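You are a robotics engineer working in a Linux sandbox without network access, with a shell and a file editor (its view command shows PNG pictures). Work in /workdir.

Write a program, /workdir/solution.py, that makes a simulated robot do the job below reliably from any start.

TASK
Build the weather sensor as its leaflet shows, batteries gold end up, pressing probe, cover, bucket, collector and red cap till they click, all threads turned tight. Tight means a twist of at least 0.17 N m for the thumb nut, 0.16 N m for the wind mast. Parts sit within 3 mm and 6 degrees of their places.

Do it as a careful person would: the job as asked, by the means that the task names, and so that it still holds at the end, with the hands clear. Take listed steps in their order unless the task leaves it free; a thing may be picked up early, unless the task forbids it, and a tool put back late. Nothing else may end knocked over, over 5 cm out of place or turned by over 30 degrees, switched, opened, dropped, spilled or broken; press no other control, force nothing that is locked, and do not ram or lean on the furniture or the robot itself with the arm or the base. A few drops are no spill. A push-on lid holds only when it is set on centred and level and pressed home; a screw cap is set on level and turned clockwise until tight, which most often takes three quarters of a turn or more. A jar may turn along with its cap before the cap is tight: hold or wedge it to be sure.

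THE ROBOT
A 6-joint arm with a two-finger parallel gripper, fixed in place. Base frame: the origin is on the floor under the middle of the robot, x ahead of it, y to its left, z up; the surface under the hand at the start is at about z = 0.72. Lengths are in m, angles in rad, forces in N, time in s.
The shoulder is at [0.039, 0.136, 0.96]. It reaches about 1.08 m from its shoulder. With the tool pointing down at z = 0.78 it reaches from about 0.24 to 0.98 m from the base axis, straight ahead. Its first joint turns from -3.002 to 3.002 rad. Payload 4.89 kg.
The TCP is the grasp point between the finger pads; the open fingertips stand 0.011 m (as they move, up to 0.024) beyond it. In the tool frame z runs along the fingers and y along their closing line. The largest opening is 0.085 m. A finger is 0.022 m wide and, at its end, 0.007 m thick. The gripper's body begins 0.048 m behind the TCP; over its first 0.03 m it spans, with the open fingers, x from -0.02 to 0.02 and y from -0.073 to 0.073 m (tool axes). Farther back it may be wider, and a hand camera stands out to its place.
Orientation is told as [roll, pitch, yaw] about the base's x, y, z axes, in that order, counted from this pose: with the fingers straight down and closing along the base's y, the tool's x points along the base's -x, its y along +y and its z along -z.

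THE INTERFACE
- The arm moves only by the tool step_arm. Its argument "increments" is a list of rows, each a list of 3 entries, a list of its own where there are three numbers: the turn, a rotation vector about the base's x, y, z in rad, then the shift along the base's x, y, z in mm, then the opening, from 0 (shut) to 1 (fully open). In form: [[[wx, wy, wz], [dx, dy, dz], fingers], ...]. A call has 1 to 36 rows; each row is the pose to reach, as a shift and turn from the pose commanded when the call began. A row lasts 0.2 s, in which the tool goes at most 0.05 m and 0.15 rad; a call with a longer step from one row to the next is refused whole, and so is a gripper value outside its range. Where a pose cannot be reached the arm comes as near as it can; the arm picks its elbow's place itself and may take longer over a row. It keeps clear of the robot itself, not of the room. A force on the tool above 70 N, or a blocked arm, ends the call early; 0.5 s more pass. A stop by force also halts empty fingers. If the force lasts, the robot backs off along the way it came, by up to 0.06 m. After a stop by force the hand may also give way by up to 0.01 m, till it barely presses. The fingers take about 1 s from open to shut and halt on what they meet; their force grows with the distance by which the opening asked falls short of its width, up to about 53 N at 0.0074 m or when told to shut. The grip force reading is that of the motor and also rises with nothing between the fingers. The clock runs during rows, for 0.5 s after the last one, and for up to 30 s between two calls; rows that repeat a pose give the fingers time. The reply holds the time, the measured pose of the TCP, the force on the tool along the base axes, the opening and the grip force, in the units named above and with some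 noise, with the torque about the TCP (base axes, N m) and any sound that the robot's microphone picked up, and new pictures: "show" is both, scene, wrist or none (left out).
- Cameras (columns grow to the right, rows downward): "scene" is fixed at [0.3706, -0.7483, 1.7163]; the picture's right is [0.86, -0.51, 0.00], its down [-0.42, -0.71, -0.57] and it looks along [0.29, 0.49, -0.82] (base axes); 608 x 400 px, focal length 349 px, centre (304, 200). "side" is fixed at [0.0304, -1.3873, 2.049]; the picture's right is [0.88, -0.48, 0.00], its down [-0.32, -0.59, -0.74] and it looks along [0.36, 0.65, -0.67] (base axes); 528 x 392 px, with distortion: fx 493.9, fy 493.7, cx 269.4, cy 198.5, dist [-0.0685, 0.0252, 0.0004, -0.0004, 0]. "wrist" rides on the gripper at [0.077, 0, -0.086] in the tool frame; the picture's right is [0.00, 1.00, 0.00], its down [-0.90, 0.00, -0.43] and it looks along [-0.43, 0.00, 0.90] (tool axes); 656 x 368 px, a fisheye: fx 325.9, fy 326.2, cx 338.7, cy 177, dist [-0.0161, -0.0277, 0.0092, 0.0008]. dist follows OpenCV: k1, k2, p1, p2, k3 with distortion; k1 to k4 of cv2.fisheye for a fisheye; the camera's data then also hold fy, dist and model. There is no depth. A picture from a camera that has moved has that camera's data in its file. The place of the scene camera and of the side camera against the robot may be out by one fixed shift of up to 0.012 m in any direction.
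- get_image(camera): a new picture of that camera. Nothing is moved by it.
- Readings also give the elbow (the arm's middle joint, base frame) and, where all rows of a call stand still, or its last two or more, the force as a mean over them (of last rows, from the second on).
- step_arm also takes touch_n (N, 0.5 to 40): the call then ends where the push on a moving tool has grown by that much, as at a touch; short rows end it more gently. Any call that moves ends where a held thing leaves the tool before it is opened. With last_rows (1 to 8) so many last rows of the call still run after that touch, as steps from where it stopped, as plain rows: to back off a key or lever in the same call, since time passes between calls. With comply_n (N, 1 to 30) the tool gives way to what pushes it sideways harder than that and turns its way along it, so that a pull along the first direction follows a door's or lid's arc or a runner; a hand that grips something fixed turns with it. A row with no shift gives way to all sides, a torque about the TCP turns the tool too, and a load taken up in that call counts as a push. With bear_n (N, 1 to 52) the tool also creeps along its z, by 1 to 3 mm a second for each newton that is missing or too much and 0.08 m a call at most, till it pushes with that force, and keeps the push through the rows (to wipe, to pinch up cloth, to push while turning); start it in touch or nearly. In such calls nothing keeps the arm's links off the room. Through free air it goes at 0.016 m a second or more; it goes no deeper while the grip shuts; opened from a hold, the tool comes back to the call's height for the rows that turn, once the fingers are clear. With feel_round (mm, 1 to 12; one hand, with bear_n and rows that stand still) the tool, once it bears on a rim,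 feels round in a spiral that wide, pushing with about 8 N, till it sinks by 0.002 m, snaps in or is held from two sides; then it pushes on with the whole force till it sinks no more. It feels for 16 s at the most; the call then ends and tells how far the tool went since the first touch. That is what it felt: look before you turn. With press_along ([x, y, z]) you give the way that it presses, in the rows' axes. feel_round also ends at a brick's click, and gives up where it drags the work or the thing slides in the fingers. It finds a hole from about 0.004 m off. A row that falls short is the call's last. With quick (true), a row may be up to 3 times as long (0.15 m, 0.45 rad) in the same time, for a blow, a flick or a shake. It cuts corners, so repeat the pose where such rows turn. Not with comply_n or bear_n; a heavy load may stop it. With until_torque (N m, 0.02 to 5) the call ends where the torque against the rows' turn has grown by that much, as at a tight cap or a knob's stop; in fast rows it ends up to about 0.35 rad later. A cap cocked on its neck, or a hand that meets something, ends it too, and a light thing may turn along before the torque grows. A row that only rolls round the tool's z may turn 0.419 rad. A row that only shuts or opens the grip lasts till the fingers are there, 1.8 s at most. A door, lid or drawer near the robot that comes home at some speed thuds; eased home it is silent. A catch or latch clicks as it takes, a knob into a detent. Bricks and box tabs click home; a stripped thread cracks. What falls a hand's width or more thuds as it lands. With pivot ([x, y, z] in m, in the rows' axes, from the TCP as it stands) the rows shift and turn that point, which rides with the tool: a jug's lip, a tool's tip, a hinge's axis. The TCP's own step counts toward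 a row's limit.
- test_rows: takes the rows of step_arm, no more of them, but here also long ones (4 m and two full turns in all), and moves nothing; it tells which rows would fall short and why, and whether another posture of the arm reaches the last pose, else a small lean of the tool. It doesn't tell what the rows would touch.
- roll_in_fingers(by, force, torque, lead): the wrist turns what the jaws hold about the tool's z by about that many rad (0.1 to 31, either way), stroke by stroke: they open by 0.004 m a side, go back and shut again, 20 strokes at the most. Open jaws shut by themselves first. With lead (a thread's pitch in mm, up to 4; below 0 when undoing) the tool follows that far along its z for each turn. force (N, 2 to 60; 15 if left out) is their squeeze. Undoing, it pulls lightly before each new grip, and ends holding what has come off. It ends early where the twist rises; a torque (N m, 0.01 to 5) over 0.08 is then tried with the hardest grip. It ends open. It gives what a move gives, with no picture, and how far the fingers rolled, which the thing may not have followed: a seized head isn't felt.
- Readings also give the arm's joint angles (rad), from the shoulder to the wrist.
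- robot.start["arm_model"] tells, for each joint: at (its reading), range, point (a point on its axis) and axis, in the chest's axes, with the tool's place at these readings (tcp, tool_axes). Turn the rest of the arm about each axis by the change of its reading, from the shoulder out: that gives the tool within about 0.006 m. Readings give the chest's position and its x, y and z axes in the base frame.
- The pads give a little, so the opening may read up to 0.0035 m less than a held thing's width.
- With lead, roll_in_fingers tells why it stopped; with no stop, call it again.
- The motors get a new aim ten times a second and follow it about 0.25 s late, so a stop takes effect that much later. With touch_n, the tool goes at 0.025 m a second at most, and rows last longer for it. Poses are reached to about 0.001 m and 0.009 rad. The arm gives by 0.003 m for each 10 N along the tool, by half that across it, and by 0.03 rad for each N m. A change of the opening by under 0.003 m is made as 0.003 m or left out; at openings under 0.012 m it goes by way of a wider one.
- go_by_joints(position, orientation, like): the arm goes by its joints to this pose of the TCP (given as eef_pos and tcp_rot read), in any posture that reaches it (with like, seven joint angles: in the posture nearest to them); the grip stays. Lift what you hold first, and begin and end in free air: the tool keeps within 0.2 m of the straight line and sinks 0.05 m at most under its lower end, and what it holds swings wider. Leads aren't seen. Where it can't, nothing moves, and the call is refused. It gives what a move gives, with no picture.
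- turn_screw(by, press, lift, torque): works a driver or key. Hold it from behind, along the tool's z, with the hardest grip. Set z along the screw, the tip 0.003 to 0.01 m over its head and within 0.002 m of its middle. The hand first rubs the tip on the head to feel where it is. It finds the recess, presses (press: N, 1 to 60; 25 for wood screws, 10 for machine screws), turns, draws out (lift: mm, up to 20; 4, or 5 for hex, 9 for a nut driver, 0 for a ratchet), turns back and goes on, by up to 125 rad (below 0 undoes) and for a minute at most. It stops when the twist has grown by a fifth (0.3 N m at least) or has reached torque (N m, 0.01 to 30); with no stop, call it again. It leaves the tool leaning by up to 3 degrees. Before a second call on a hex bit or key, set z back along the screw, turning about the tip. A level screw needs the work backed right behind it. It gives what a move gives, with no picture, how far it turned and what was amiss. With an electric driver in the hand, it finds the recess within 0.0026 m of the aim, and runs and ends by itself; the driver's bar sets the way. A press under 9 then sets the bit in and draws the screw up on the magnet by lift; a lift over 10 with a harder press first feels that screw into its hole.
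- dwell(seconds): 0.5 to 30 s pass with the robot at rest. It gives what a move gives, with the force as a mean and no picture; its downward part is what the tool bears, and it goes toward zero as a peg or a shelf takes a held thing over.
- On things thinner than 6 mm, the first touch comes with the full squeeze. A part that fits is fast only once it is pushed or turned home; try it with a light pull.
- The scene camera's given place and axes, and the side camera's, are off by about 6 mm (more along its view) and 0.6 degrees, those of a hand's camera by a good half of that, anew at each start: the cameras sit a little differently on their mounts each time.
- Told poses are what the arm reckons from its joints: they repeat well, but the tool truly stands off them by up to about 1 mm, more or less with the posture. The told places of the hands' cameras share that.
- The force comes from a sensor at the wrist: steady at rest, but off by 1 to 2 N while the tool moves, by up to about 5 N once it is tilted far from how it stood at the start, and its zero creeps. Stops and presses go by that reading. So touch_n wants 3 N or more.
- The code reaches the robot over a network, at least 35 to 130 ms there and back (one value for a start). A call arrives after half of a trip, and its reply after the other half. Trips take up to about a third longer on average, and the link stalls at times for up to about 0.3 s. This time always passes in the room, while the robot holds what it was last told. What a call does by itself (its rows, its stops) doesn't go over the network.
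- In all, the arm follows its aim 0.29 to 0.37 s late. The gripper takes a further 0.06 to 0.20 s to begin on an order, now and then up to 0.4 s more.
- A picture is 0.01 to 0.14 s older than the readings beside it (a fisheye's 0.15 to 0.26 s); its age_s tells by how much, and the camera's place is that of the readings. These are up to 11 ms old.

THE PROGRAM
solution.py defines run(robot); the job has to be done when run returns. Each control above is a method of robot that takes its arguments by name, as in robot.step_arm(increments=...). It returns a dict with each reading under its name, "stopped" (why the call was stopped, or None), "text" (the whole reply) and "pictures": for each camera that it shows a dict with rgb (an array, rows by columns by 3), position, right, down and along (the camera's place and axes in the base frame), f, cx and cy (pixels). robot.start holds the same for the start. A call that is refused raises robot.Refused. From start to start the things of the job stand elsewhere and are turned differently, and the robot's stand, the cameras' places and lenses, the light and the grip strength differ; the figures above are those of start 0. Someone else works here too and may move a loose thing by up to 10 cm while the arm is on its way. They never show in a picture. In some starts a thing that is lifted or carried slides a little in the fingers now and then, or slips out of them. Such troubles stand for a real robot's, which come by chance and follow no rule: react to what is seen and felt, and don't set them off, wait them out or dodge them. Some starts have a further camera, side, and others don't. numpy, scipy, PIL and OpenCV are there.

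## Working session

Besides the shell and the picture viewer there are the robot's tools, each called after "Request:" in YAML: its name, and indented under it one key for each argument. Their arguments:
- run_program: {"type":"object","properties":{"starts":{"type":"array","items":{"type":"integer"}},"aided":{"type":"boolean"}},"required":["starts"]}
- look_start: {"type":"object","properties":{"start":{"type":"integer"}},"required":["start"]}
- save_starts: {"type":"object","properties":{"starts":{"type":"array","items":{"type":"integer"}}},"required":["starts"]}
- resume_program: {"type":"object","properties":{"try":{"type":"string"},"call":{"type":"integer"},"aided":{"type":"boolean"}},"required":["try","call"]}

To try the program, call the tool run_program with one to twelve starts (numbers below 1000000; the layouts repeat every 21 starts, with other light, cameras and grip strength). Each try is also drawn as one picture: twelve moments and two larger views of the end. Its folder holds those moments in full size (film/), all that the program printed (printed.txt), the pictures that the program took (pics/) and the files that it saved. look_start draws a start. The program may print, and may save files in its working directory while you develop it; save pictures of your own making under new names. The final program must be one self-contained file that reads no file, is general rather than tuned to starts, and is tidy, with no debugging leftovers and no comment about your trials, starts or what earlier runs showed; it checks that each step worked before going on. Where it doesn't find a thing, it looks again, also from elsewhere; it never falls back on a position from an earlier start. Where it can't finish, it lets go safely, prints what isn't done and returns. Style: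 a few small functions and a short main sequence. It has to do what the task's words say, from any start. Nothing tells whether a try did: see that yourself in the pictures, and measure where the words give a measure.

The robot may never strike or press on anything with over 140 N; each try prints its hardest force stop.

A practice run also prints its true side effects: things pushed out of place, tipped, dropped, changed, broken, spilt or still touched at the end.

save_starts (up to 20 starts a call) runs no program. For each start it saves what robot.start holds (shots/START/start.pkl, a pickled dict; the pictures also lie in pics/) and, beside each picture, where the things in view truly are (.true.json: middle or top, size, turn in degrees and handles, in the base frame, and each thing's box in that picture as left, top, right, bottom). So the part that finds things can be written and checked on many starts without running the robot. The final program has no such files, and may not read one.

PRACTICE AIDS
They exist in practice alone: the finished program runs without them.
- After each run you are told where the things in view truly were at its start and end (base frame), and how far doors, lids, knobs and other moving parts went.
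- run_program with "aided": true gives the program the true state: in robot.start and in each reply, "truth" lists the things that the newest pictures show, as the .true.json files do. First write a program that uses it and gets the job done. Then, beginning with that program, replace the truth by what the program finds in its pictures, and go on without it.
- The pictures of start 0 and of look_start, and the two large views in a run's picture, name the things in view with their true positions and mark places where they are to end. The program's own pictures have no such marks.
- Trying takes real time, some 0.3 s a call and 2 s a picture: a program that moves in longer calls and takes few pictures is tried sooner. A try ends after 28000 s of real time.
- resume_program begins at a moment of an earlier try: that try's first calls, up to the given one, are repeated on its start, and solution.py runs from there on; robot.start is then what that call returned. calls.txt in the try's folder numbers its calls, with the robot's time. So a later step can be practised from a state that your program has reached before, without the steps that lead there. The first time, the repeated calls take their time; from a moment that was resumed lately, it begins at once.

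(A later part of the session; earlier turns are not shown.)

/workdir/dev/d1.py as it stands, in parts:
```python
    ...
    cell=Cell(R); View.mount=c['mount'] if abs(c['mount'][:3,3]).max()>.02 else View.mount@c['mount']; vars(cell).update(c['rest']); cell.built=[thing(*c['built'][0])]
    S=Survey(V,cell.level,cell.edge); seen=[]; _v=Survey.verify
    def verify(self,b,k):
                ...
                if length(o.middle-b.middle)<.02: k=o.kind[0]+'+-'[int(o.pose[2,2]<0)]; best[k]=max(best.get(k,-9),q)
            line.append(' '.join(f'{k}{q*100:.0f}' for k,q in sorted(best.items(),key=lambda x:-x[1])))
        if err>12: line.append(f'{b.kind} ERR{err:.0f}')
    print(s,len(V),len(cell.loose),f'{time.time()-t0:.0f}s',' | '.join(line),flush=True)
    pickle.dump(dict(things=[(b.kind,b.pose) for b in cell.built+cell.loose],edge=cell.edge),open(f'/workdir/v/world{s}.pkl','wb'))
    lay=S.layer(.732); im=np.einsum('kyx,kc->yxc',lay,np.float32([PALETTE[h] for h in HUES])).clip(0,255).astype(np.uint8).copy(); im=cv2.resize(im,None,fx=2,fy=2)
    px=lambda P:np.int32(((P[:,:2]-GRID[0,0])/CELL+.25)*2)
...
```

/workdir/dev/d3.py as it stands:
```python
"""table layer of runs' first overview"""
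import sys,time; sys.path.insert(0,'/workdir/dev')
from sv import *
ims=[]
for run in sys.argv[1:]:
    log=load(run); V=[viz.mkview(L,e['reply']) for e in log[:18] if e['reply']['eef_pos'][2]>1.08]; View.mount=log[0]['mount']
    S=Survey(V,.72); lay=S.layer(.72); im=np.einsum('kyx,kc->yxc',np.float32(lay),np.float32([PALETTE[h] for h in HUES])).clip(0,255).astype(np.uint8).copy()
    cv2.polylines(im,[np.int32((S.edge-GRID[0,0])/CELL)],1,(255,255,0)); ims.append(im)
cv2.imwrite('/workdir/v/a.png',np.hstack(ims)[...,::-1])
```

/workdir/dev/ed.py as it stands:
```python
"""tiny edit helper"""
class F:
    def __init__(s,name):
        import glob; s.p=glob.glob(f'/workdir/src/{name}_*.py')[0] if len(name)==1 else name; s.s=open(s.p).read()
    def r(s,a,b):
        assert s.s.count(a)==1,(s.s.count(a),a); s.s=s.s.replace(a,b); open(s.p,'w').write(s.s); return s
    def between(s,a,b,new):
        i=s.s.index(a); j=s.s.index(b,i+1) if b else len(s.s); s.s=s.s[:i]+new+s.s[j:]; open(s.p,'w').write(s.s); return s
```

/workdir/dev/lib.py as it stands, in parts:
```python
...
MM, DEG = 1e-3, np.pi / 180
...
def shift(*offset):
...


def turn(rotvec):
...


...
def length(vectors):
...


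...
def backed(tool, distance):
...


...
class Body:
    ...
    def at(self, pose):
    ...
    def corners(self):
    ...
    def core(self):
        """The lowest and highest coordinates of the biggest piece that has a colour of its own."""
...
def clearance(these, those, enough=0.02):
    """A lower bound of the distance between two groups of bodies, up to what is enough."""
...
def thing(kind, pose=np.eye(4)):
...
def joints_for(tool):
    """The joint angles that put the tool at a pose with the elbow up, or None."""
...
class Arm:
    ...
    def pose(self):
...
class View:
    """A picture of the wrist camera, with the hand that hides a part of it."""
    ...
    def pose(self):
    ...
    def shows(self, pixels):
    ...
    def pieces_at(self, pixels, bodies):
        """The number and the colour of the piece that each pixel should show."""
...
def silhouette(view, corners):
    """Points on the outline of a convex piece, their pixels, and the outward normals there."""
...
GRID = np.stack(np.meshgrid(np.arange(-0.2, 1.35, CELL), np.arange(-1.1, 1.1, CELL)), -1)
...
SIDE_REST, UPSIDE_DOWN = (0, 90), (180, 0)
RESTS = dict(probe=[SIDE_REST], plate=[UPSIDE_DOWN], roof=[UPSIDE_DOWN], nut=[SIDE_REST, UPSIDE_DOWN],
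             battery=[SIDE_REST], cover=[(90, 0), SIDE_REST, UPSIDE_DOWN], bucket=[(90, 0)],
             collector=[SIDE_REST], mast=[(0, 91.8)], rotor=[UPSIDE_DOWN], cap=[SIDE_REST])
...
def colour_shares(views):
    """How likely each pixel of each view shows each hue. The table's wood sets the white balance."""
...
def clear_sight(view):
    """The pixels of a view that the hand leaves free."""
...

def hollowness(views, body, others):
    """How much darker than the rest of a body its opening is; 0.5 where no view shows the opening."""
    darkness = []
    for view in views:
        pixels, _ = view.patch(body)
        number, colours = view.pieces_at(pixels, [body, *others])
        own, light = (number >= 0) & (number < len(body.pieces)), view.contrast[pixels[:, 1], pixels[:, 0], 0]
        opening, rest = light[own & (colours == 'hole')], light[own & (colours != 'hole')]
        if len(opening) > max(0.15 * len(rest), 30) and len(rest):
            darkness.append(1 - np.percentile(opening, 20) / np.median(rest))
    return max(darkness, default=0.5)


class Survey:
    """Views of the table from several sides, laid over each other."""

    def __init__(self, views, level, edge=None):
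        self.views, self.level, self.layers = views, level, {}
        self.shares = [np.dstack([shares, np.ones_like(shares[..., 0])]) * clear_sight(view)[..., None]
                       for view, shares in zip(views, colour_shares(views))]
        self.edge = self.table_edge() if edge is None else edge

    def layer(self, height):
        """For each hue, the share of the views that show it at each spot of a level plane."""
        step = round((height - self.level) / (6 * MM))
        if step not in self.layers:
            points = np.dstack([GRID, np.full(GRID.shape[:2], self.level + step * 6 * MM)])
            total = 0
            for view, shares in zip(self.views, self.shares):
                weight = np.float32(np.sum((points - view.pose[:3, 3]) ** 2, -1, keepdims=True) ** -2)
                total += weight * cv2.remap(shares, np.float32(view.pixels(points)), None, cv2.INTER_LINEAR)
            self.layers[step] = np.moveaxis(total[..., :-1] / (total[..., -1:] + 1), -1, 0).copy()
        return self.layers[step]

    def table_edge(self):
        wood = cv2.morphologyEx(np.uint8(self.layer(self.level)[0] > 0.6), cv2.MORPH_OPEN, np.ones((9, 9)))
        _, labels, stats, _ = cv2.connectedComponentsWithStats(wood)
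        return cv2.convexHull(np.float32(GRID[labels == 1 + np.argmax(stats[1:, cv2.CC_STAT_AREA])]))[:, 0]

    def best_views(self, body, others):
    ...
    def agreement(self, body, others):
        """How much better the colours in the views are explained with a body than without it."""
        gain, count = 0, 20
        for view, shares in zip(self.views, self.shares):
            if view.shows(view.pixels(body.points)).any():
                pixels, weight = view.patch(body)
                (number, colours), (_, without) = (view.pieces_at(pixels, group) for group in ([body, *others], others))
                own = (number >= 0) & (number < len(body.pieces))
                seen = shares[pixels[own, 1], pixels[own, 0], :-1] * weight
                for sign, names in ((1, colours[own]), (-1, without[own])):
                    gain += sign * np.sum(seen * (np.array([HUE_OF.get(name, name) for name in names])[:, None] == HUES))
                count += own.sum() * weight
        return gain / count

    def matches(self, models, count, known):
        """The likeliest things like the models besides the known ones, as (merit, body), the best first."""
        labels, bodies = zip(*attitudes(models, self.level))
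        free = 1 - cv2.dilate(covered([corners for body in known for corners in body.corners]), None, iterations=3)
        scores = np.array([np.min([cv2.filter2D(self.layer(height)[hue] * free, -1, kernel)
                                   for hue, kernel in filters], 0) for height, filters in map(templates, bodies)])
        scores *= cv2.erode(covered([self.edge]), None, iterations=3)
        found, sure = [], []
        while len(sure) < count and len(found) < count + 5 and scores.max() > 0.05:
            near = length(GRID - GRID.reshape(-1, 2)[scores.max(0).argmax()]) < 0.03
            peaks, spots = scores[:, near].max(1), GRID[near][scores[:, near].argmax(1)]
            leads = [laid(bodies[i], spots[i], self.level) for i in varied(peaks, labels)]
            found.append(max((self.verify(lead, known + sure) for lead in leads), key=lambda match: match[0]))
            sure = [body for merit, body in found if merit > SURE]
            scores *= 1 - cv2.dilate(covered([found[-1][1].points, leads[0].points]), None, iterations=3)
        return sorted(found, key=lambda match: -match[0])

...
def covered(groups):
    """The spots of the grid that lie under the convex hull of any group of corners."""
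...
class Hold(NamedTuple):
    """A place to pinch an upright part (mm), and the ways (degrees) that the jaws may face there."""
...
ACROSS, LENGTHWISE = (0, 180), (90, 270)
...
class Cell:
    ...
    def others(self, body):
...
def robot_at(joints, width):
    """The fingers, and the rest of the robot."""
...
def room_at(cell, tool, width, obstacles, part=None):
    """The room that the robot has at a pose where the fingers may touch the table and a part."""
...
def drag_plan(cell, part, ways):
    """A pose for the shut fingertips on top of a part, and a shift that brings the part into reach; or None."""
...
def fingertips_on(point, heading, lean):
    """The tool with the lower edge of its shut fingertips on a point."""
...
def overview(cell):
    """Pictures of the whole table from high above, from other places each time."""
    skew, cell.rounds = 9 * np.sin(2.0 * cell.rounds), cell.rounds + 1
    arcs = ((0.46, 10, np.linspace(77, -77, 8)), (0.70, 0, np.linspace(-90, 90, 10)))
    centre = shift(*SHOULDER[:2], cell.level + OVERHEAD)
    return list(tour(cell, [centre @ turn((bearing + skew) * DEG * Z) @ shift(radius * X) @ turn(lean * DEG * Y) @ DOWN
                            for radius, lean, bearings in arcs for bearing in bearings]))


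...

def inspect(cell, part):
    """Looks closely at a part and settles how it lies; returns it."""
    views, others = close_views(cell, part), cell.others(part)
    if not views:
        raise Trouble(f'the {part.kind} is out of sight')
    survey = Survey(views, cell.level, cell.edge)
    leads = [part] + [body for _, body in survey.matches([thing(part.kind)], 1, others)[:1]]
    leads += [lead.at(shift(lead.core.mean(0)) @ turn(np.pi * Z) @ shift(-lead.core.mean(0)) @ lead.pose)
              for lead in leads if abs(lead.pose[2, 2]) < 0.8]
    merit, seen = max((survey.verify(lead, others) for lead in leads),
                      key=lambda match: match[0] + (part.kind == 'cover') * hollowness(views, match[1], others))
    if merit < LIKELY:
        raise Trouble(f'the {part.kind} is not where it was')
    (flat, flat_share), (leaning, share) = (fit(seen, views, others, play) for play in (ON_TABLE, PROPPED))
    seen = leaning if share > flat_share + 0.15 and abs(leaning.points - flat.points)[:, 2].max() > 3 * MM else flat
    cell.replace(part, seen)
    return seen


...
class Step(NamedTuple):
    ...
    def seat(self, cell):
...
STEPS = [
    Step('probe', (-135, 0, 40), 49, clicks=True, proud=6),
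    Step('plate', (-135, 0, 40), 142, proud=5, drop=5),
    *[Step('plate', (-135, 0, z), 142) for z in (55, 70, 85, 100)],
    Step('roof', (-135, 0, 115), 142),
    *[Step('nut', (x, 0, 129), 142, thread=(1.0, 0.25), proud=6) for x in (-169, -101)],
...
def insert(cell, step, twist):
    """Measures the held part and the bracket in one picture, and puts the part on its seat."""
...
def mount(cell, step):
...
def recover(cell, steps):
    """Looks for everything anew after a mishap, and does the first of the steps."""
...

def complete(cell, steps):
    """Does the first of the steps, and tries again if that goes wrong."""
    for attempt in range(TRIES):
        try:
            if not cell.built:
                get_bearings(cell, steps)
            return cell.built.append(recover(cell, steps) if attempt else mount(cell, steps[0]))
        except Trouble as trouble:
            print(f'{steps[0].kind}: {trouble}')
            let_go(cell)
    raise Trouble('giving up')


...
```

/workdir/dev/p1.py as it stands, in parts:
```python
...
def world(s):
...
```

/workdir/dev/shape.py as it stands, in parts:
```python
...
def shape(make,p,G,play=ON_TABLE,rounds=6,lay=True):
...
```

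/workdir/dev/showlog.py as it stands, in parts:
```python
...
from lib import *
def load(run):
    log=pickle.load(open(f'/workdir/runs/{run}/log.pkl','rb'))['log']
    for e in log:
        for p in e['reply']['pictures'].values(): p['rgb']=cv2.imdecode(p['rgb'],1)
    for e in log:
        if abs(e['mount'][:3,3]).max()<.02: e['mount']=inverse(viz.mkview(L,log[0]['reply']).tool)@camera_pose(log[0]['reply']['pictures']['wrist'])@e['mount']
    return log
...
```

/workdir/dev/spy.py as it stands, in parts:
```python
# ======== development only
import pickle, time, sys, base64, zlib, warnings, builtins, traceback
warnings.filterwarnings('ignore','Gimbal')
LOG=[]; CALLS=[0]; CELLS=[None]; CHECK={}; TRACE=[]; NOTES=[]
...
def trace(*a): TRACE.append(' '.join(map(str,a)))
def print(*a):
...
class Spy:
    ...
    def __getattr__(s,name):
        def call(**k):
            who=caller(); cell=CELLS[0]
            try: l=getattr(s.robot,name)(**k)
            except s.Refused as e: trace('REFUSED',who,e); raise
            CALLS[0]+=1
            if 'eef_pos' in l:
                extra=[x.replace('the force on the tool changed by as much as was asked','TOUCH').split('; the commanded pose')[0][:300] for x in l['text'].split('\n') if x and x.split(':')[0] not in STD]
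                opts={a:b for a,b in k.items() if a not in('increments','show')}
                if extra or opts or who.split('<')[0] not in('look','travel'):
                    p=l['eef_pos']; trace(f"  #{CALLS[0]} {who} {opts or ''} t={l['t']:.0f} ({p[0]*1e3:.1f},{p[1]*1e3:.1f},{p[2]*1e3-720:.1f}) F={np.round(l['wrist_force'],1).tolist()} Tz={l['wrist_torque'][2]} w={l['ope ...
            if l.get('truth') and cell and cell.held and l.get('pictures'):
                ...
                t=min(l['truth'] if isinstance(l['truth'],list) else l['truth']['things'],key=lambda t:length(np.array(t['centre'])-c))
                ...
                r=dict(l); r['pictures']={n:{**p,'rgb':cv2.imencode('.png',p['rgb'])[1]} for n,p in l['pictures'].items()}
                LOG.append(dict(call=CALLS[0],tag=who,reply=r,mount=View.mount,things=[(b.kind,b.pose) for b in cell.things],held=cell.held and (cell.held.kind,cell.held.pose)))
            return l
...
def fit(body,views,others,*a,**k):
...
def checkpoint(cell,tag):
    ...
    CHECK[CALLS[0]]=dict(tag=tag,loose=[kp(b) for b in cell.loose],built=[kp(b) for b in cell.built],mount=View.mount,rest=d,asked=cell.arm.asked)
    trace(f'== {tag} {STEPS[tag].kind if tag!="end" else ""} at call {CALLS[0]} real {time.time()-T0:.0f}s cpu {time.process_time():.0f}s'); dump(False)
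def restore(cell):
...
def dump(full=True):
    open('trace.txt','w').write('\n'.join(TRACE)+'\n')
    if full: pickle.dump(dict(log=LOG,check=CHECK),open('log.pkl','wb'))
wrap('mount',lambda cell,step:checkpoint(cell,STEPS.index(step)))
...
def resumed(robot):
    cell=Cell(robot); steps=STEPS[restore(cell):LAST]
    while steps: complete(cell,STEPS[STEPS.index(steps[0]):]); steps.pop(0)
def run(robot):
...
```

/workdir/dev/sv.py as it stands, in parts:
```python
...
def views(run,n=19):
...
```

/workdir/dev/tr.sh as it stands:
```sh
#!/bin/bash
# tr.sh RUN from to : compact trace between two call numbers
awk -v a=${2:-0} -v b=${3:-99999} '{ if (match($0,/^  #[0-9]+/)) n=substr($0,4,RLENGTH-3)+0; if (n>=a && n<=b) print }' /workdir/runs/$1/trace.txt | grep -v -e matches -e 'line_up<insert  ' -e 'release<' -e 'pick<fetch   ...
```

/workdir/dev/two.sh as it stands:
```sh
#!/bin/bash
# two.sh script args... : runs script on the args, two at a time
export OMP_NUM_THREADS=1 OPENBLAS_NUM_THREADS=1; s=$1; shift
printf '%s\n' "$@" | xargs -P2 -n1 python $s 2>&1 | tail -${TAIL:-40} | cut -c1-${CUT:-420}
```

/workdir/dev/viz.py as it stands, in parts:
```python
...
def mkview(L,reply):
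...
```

View /workdir/v/a.png

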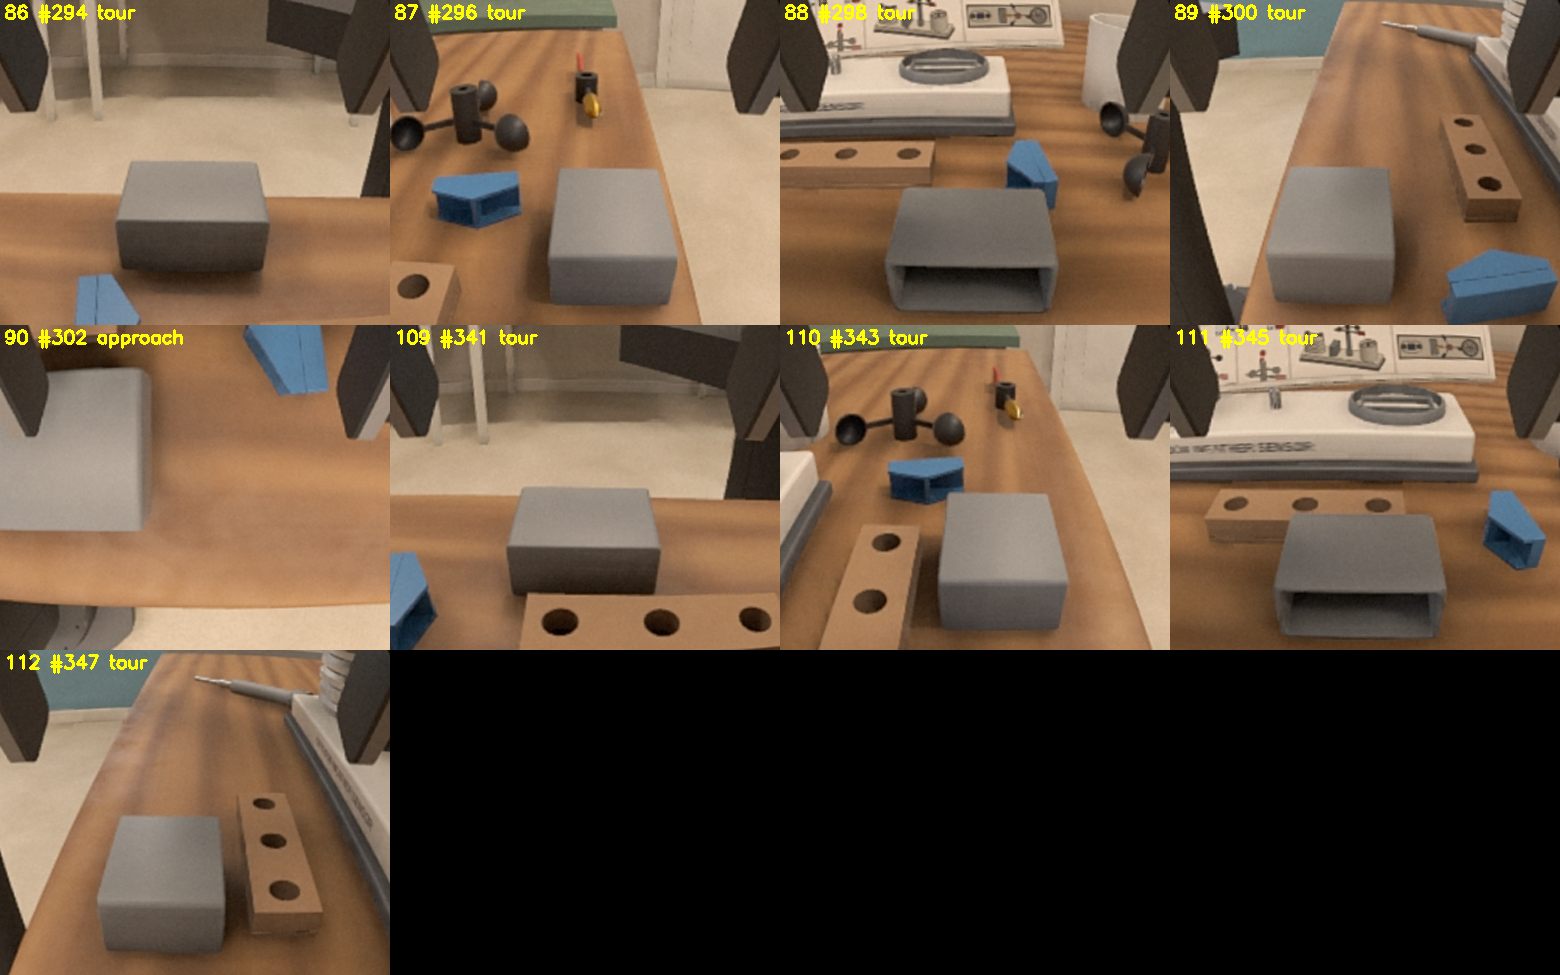

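```bash
cd /workdir && dev/tr.sh 018_start19 387 470 | grep -v -e low_route -e 'fit measure' -e '^  #' | cut -c1-150 | head -50
```

```text
  verify cover 1.32 [480. 521. 762.] [ 0.  0. -1.] pic 147
   hollow 0.71
  verify cover 1.34 [480. 521. 734.] [0. 0. 1.] pic 147
   hollow 0.5
  fit <genexpr> cover q=0.68 moved [-0.0, 0.0, 0.0, -0.0, 0.0, 0.0] pic 147
  fit <genexpr> cover q=0.70 moved [-0.2, 0.2, -0.2, -0.2, -0.5, 0.1] pic 147
== 12 cover at call 434 real 2258s cpu 201s
  verify cover 1.27 [480. 521. 762.] [ 0.  0. -1.] pic 151
   hollow 0.73
  verify cover 1.3 [480. 521. 734.] [0. 0. 1.] pic 151
   hollow 0.5
  fit <genexpr> cover q=0.65 moved [-0.1, 0.0, 0.0, -0.0, -0.0, 0.1] pic 151
  fit <genexpr> cover q=0.65 moved [0.0, 0.1, -0.9, 0.0, -0.3, -0.2] pic 151
 pick cover r=0.669 up=-1 lean=0 open=54 hold=33.6
  fit approach cover q=0.71 moved [0.1, -0.2, 0.0, -0.0, -0.0, -0.2] pic 152
  fit seize cover q=0.35 moved [0.8, 1.0, -0.0, 0.0, -0.0, -1.0] pic 153
  set_down cover (480.0,520.0,56.1) [115.6, -0.0, 180.0]
  verify cover 1.23 [480. 521. 762.] [ 0.  0. -1.] pic 158
   hollow 0.73
  verify cover 1.3 [481. 521. 734.] [0. 0. 1.] pic 158
   hollow 0.5
  fit <genexpr> cover q=0.61 moved [-0.0, -0.0, 0.0, 0.0, 0.0, 0.0] pic 158
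  fit <genexpr> cover q=0.62 moved [-0.1, 0.1, -0.7, 0.2, -0.4, -0.1] pic 158
 pick cover r=0.669 up=-1 lean=0 open=54 hold=33.6
  fit approach cover q=0.72 moved [-0.4, -0.4, 0.0, 0.0, 0.0, -0.1] pic 159
  fit seize cover q=0.42 moved [0.5, 0.3, 0.0, 0.0, 0.0, -1.0] pic 160
```

```bash
cd /workdir && PYTHONPATH=dev python - <<'E'
from ed import F
F('e').r('''        self.shares = [np.dstack([shares, np.ones_like(shares[..., 0])]) * clear_sight(view)[..., None]
                       for view, shares in zip(views, colour_shares(views))]
''','''        self.shares = [np.uint8(255 * np.dstack([shares, np.ones_like(shares[..., 0])]) * clear_sight(view)[..., None])
                       for view, shares in zip(views, colour_shares(views))]
''').r('''            points = np.dstack([GRID, np.full(GRID.shape[:2], self.level + step * 6 * MM)])
''','''            points = np.dstack([GRID, np.full(GRID.shape[:2], self.level + step * 6 * MM)])
''').r('''            self.layers[step] = np.moveaxis(total[..., :-1] / (total[..., -1:] + 1), -1, 0).copy()
        return self.layers[step]
''','''            self.layers[step] = np.moveaxis(np.uint8(255 * total[..., :-1] / (total[..., -1:] + 255)), -1, 0).copy()
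        return self.layers[step]
''').r("For each hue, the share of the views","For each hue, the share (of 255) of the views").r('''np.uint8(self.layer(self.level)[0] > 0.6), cv2.MORPH_OPEN, np.ones((9, 9)))
        _, labels, stats, _ = cv2.connectedComponentsWithStats(wood)
        return cv2.convexHull(np.float32(GRID[labels == 1 + np.argmax(stats[1:, cv2.CC_STAT_AREA])]))[:, 0]
''','''np.uint8(self.layer(self.level)[0] > 150), cv2.MORPH_OPEN, np.ones((9, 9)))
        _, labels, stats, _ = cv2.connectedComponentsWithStats(wood)
        areas = stats[1:, cv2.CC_STAT_AREA]
        large = np.isin(labels, 1 + np.flatnonzero(areas > 0.15 * areas.max()))
        return cv2.convexHull(np.float32(GRID[large]))[:, 0]
''').r("pixels[own, 0], :-1] * weight","pixels[own, 0], :-1] / 255 * weight").r('''        scores = np.array([np.min([cv2.filter2D(self.layer(height)[hue] * free, -1, kernel)
                                   for hue, kernel in filters], 0) for height, filters in map(templates, bodies)])
''','''        scores = np.empty((len(bodies), *free.shape), np.float16)
        for score, (height, filters) in zip(scores, map(templates, bodies)):
            score[:] = np.min([cv2.filter2D(self.layer(height)[hue] * free / 255, -1, kernel)
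                               for hue, kernel in filters], 0)
''').r('''        scores *= cv2.erode(covered([self.edge]), None, iterations=3)
        found, sure = [], []
        while len(sure) < count and len(found) < count + 5 and scores.max() > 0.05:
            near = length(GRID - GRID.reshape(-1, 2)[scores.max(0).argmax()]) < 0.03
''','''        best = scores.max(0) * cv2.erode(covered([self.edge]), None, iterations=3)
        found, sure = [], []
        while len(sure) < count and len(found) < count + 5 and best.max() > 0.05:
            near = (length(GRID - GRID.reshape(-1, 2)[best.argmax()]) < 0.03) & (best > 0)
''').r("            scores *= 1 - cv2.dilate(covered([found","            best *= 1 - cv2.dilate(covered([found"
).between("def hollowness","class Survey",'''def hollowness(views, body, others):
    """How sharply the light falls off inside the rim of a body's open end: 0 to 1, or 0.5 if that is hidden."""
    falls = []
    for view in views:
        _, pixels, normals = silhouette(view, body.corners[-1])
        inner, outer = (np.int32(pixels + out * normals + 0.5) for out in (-4, 2.5))
        seen = (view.pieces_at(inner, [body, *others])[0] == len(body.pieces) - 1) & view.shows(inner) & view.shows(outer)
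        if seen.mean() > 0.6 and cv2.contourArea(np.float32(pixels)) > 2500:
            inside, rim = (view.contrast[spots[seen, 1], spots[seen, 0], 0] for spots in (inner, outer))
            falls.append(np.percentile(1 - inside / (rim + 1), 80))
    return max(falls, default=0.5)


''')
F('g').r("(0.46, 10, np","(0.43, 14, np").r('''    leads += [lead.at(shift(lead.core.mean(0)) @ turn(np.pi * Z) @ shift(-lead.core.mean(0)) @ lead.pose)
              for lead in leads if abs(lead.pose[2, 2]) < 0.8]
''','''    leads += [other for lead in leads for other in reversals(lead)]
''').r('''def inspect(''','''def reversals(part):
    """The part with its two ends swapped, if it can lie like that."""
    lying, middle = abs(part.pose[2, 2]) < 0.8, part.core.mean(0)
    if lying or UPSIDE_DOWN in RESTS.get(part.kind, []):
        yield part.at(shift(middle) @ turn(np.pi * (Z if lying else part.pose[:3, 0])) @ shift(-middle) @ part.pose)


def inspect(''')
F('i').r("            return cell.built.append(recover(cell, steps) if attempt else mount(cell, steps[0]))","            return recover(cell, steps) if attempt else mount(cell, steps[0])"
).r('''            complete(cell, steps)
''','''            part = complete(cell, steps)
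            cell.built.append(part)
''').r('''and tries again if that goes wrong."""''','''and tries again if that goes wrong; returns the mounted part."""''')
F('dev/spy.py').r("    while steps: complete(cell,STEPS[STEPS.index(steps[0]):]); steps.pop(0)","    while steps: part=complete(cell,STEPS[STEPS.index(steps[0]):]); cell.built.append(part); steps.pop(0)"
).r("LOG.append(dict(call=CALLS[0],tag=who,reply=r,mount=View.mount,things=[(b.kind,b.pose) for b in cell.things],held=cell.held and (cell.held.kind,cell.held.pose)))",
"LOG.append(0)\n                with open('views.pkl','ab') as f: pickle.dump(dict(call=CALLS[0],tag=who,reply=r,mount=View.mount,things=[(b.kind,b.pose) for b in cell.things],held=cell.held and (cell.held.kind,cell.held.pose)),f)"
).r("    if full: pickle.dump(dict(log=LOG,check=CHECK),open('log.pkl','wb'))","    pickle.dump(dict(check=CHECK),open('log.pkl','wb'))").r("cpu {time.process_time():.0f}s'","cpu {time.process_time():.0f}s rss {resource.getrusage(0).ru_maxrss>>10}'").r("import pickle, time,","import pickle, resource, time,")
F('dev/showlog.py').r("    log=pickle.load(open(f'/workdir/runs/{run}/log.pkl','rb'))['log']\n","""    log=pickle.load(open(f'/workdir/runs/{run}/log.pkl','rb')).get('log',[])
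    if not log:
        f=open(f'/workdir/runs/{run}/views.pkl','rb')
        while f.peek(1): log.append(pickle.load(f))
""").r("        for p in e['reply']['pictures'].values(): p['rgb']=cv2.imdecode(p['rgb'],1)","        for n,p in e['reply']['pictures'].items(): e['reply']['pictures'][n]=Lazy(p)").r("def load(run):","""class Lazy(dict):
    def __getitem__(s,k):
        v=dict.__getitem__(s,k); return cv2.imdecode(v,1) if k=='rgb' else v
def load(run):""")
F('dev/d1.py').r("lay=S.layer(.732);","lay=S.layer(.732)/255;").r("f'{time.time()-t0:.0f}s',","f'{time.time()-t0:.0f}s {__import__(\"resource\").getrusage(0).ru_maxrss>>10}MB',").r("S=Survey(V,cell.level,cell.edge);","del log; S=Survey(V,cell.level); cell.edge=S.edge;").r("line.append(' '.join(f'{k}{q*100:.0f}' for k,q in sorted(best.items(),key=lambda x:-x[1])))","line.append(' '.join(f'{k}{q*100:.0f}' for k,q in sorted(best.items(),key=lambda x:-x[1])[:2]))").r("if err>12","if err>15")
F('dev/d3.py').r("np.float32(lay)","np.float32(lay)/255")
E
./build.sh dev/lib.py; cat > dev/h1.py <<'E'
"""hollowness of both ends in logged close views of the cover"""
import sys,re; sys.path.insert(0,'/workdir/dev')
from sv import *
for run in sys.argv[1:]:
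    log=load(run); pics=sorted({int(m) for m in re.findall(r'verify cover .* pic (\d+)',open(f'/workdir/runs/{run}/trace.txt').read())})[:7]; out=[]
    for i in pics:
        if i+1>=len(log): continue
        e=log[i+1]; View.mount=e['mount']; V=[viz.mkview(L,x['reply']) for x in log[i-3:i+1] if x['tag'].startswith('look<tour')]
        T=[thing(*t) for t in e['things']]; b=[t for t in T if t.kind=='cover']
        if b: o=[t for t in T if t.kind!='cover']; out.append(f"{i}({b[0].pose[2,2]:.0f}):"+'/'.join(f'{hollowness(V,fit(c,V,o)[0],o):.2f}' for c in (b[0],*reversals(b[0]))))
    print(run,*out)
E
dev/two.sh dev/h1.py 016_start0 016_start4 018_start0 018_start2 018_start19; dev/two.sh dev/d1.py 018_start12 018_start19
```

```text
016_start0 83(0):0.50/0.20
016_start4 84(0):0.50/0.86 116(-1):0.82/0.50 136(-1):0.81/0.50
018_start0 223(0):0.88/0.25 230(1):0.50/0.26
018_start2
018_start19 89(0):0.89/0.33 112(0):0.85/0.84 116(0):0.85/0.84 123(1):0.50/0.80 147(-1):0.85/0.50 151(-1):0.85/0.50 158(-1):0.85/0.50
19 17 22 42s 389MB p+164 r-140 | r+162 p+133 | p+160 r-132 | p+156 p-129 | p+152 p-138 | p+146 p-124
12 17 22 48s 385MB r+160 p+131 | p+151 r-123 | p+149 r-126 | p+141 p-121 | p+130 p-119 | p+129 p-117
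```

```bash
cd /workdir && PYTHONPATH=dev python - <<'E'
from ed import F
F('e').r('''        seen = (view.pieces_at(inner, [body, *others])[0] == len(body.pieces) - 1) & view.shows(inner) & view.shows(outer)
''','''        seen = np.all([(view.pieces_at(spots, [body, *others])[0] == number) & view.shows(spots)
                       for spots, number in ((inner, 1), (outer, 0))], axis=0)
''').r("silhouette(view, body.corners[-1])","silhouette(view, body.corners[1])").r("seen.mean() > 0.6 and cv2.contourArea(np.float32(pixels)) > 2500","seen.mean() > 0.5 and cv2.contourArea(np.float32(pixels)) > 1500").r("def hollowness(views, body, others):","def hollowness(views, body, others):").r("a body's open end","the cover's open end")
F('f').r("""'cover': [Hold(40, 73.4, LENGTHWISE), Hold(40, 33.6, ACROSS, mounts=False)],""","""
    'cover': [Hold(40, 73.4, LENGTHWISE), Hold(40, 33.6, ACROSS, mounts=False),
              Hold(22, 73.4, LENGTHWISE, mounts=False), Hold(22, 33.6, ACROSS, mounts=False)],""").r("Hold(42, 14)], \n","Hold(42, 14)],\n")
E
./build.sh dev/lib.py; dev/two.sh dev/h1.py 016_start0 016_start4 018_start0 018_start19;  dev/two.sh dev/p3.py 0:cover 7:cover; python dev/showlog.py 018_start19 109 111; cat > dev/p4.py <<'E'
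import sys,time; sys.path.insert(0,'/workdir/dev')
from p1 import *
cell=world(12); part=max(cell.loose,key=lambda b:b.middle[0]*(b.kind=='plate')); print(part.middle); obstacles=cell.others(part); top=np.r_[part.core.mean(0)[:2], part.core[1, 2]]
for lean in (30,42,52,58): print(lean,[(round(room_at(cell,t:=fingertips_on(top,h,lean),0,obstacles,part)*1e3),round(room_at(cell,backed(t,.06),0,obstacles,part)*1e3)) for h in (0,25,-25,90,-90)])
print(cell.edge.round(2).tolist()); print([(b.kind,b.middle[:2].round(3).tolist()) for b in obstacles if length(b.middle-part.middle)<.25])
E
python dev/p4.py
```

```text
016_start0 83(0):0.50/0.33
016_start4 84(0):0.50/0.89 116(-1):0.87/0.50 136(-1):0.87/0.50
018_start0 223(0):0.50/0.26 230(1):0.50/0.03
018_start19 89(0):0.90/0.37 112(0):0.35/0.86 116(0):0.30/0.85 123(1):0.50/0.84 147(-1):0.88/0.50 151(-1):0.90/0.50 158(-1):0.90/0.50
0 cover (90, 0) ok 1s cover@0.74:[90/0][0/40] 1s
7 cover (90, 0) ok 1s cover@0.66:[90/0][0/40] 1s
0 cover (0, 90) cover@0.74:[90/0][0/40] 1s ok 1s
7 cover (0, 90) cover@0.66:[90/0][0/40] 1s ok 1s
7 cover (180, 0) cover@0.66:[90/40][0/40] 1s cover@0.66:[90/40][0/40] 1s
0 cover (180, 0) cover@0.74:[90/40][0/40] 2s cover@0.74:[90/40][0/40] 2s
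[ 1.11825902 -0.04968694  0.72881191]
30 [(-1000, 11), (-1000, -1000), (-1000, -1000), (-1000, -1000), (-1000, -1000)]
42 [(-27, -13), (-1000, 11), (-1000, -7), (-1000, -1000), (-1000, -1000)]
52 [(-23, -16), (-46, -12), (-1000, -3), (-1000, -1000), (-1000, -1000)]
58 [(-27, -33), (-43, -23), (-23, -1), (-1000, -1000), (-1000, -1000)]
[[1.350000023841858, 0.05999999865889549], [1.340000033378601, 0.07000000029802322], [1.309999942779541, 0.10000000149011612], [1.159999966621399, 0.25], [1.149999976158142, 0.25999999046325684], [1.090000033378601, 0.3199999928474426], [1.0800000429153442, 0.3199999928474426], [1.0499999523162842, 0.3199999928474426], [1.0199999809265137, 0.30000001192092896], [0.9800000190734863, 0.27000001072883606], [0.9800000190734863, 0.25999999046325684], [0.25, -0.46000000834465027], [0.23999999463558197, -0.4699999988079071], [0.23999999463558197, -0.47999998927116394], [0.14000000059604645, -0.5799999833106995], [0.09000000357627869, -0.6299999952316284], [0.09000000357627869, -0.6499999761581421], [0.14000000059604645, -0.699999988079071], [0.3100000023841858, -0.8700000047683716], [0.3100000023841858, -0.8799999952316284], [0.3199999928474426, -0.8799999952316284], [0.46000000834465027, -1.0199999809265137], [0.5400000214576721, -1.090000033378601], [0.5400000214576721, -1.100000023841858], [0.6299999952316284, -1.100000023841858], [0.6399999856948853, -1.090000033378601], [0.6600000262260437, -1.0700000524520874], [0.7300000190734863, -1.0], [0.8999999761581421, -0.8399999737739563], [0.9200000166893005, -0.8100000023841858], [1.3200000524520874, -0.30000001192092896], [1.340000033378601, -0.2199999988079071], [1.350000023841858, -0.1899999976158142]]
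[('roof', [0.973, -0.249]), ('plate', [0.884, -0.085]), ('plate', [0.956, 0.128]), ('nut', [1.065, -0.152]), ('probe', [0.975, -0.045])]
```

```bash
cd /workdir && cat > dev/p4.py <<'E'
import sys,time; sys.path.insert(0,'/workdir/dev')
from p1 import *
cell=world(12); part=max(cell.loose,key=lambda b:b.middle[0]*(b.kind=='plate'))
cell.loose=[b for b in cell.loose if b is part or b.kind not in('plate','probe')]; cell.built+=[thing(s.kind,s.seat(cell)) for s in STEPS[:5]]
obstacles=cell.others(part); top=np.r_[part.core.mean(0)[:2], part.core[1, 2]]
for lean in (30,42,52,58):
  row=[]
  for h in (0,25,-25):
    t=fingertips_on(top,h,lean); j=joints_for(t)
    if j is None: row.append(None); continue
    f,r=robot_at(j,0); row.append(min((round(clearance([x],[o])*1e3),i,o.kind) for i,x in enumerate(r) for o in [*obstacles,part,thing('table',shift(0,0,.72))]))
  print(lean,row)
print(drag_plan(cell,part,None))
E
python dev/p4.py; dev/two.sh dev/p1.py 12 19 1 2 4 7
```

```text
30 [None, None, None]
42 [(-27, 2, 'mast'), None, None]
52 [(-34, 2, 'plate'), (-46, 2, 'bracket'), None]
58 [(-35, 2, 'plate'), (-52, 2, 'plate'), (-23, 2, 'mast')]
None
12 12s [ 0.9 37. ] probe@0.92:[90/0][0/40] plate@1.06:FAIL roof@0.95:[0/15] nut@1.02:[0/30] batte@0.92:[0/15]
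19 13s [ 0.8 35. ] 
2 13s [ 0.8 35. ] roof@0.62:[0/15] bucke@0.51:[90/15][0/40] cap@0.76:[0/15]
1 14s [ 1. 34.] probe@0.67:[90/0][0/40] plate@0.98:[0/15] roof@0.92:[0/15] nut@0.94:[0/15] bucke@0.85:D40[90/0][0/40] mast@0.85:[92/15][0/40]
7 9s [ 0.5 39. ] nut@0.96:[0/15]
4 12s [ 1.1 32. ] probe@0.54:[90/0][0/40]
```

```bash
cd /workdir && cat > dev/p4.py <<'E'
import sys,time; sys.path.insert(0,'/workdir/dev')
from p1 import *
cell=world(12); part=max(cell.loose,key=lambda b:b.middle[0]*(b.kind=='plate'))
cell.loose=[b for b in cell.loose if b is part or b.kind not in('plate','probe')]; cell.built+=[thing(s.kind,s.seat(cell)) for s in STEPS[:5]]
obstacles=cell.others(part); print([(b.kind,b.middle.round(3).tolist()) for b in obstacles if b.kind=='mast'])
for near in (0,.018):
 top=np.r_[part.core.mean(0)[:2], part.core[1, 2]]-near*X
 for lean in (30,34,38,42,46,52,58,66):
  row=[]
  for h in range(-60,41,10):
    t=fingertips_on(top,h,lean); j=joints_for(t)
    if j is None: row.append('   .  '); continue
    f,r=robot_at(j,0); m=min((round(clearance([x],[o])*1e3),i,o.kind) for i,x in enumerate(r) for o in [*obstacles,part,thing('table',shift(0,0,.72))]); row.append(f'{m[0]:3d}{m[1]}{m[2][:2]}')
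  print(lean,*row)
E
python dev/p4.py; python - <<'E'
import cv2; im=cv2.imread('/workdir/v/o12.png'); cv2.imwrite('/workdir/v/a.png',im)
E
```

```text
[('mast', [0.754, -0.102, 0.826])]
30    .      .      .      .      .      .      .      .      .      .      .  
34    .      .      .      .      .      .      .      .      .      .      .  
38    .      .      .      .      .      .      .      .      .      .      .  
42    .      .      .      .      .   -492ma -272ma -202br    .      .      .  
46    .      .      .      .      .   -472ma -222ma -162pl -232br    .      .  
52    .      .      .      .   -332ma -512ma -342pl -342pl -412pl -422br    .  
58    .      .      .      .   -362ma -582ma -352pl -432pl -442pl -542pl    .  
66    .      .      .      .   -352ma -652ma -462br -522br -552br    .      .  
30    .      .      .      .      .      .      .      .      .      .      .  
34    .      .      .      .      .   -442ma -242ma  -62ma    .      .      .  
38    .      .      .      .   -412ma -462ma -242ma  -42br -132br    .      .  
42    .      .      .   -192ma -372ma -482ma -252ma  -32br -212br -242br    .  
46    .      .      .   -122ma -342ma -452ma -202ma -102pl -272br -412br    .  
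52    .      .      .    -82ma -342ma -482ma -232pl -272pl -272pl -402br -412br
58    .      .      .    -82ma -362ma -562ma -242ma -272pl -342pl -472pl -482br
66    .      .      .   -333ta -362ma -612ma -372br -452br -562br -512br    .  
```

```bash
cd /workdir && grep 'fit confirm' runs/016_start0/trace.txt | tail -7 | cut -c1-120; grep -A3 'pick guard' runs/016_start0/trace.txt | head -2; python dev/showlog.py 016_start0 $(grep 'fit confirm' runs/016_start0/trace.txt | tail -6 | sed 's/.*pic //' | tr '\n' ' ')
```

```text
  fit confirm bucket q=0.67 moved [-0.2, 0.7, 1.3, 0.0, 0.0, 0.0] pic 101
  fit confirm collector q=0.93 moved [-0.0, 0.6, 0.2, 0.0, 0.0, 0.0] pic 105
  fit confirm guard q=0.14 moved [-0.0, -0.7, 0.6, 0.0, 0.0, 0.0] pic 109
  fit confirm mast q=0.77 moved [-0.5, 0.1, -2.5, 0.0, 0.0, 0.0] pic 119
  fit confirm vane q=0.60 moved [0.0, 1.2, 0.9, 0.0, 0.0, 0.0] pic 123
  fit confirm rotor q=0.48 moved [-0.5, 0.3, -0.2, 0.0, 0.0, 0.0] pic 130
  fit confirm cap q=0.81 moved [-2.3, 2.0, 3.2, 0.0, 0.0, 0.0] pic 137
 pick guard r=0.864 up=1 lean=0 open=34 hold=14
  fit approach guard q=0.89 moved [0.3, 0.4, 0.0, 0.0, 0.0, 0.0] pic 106
```

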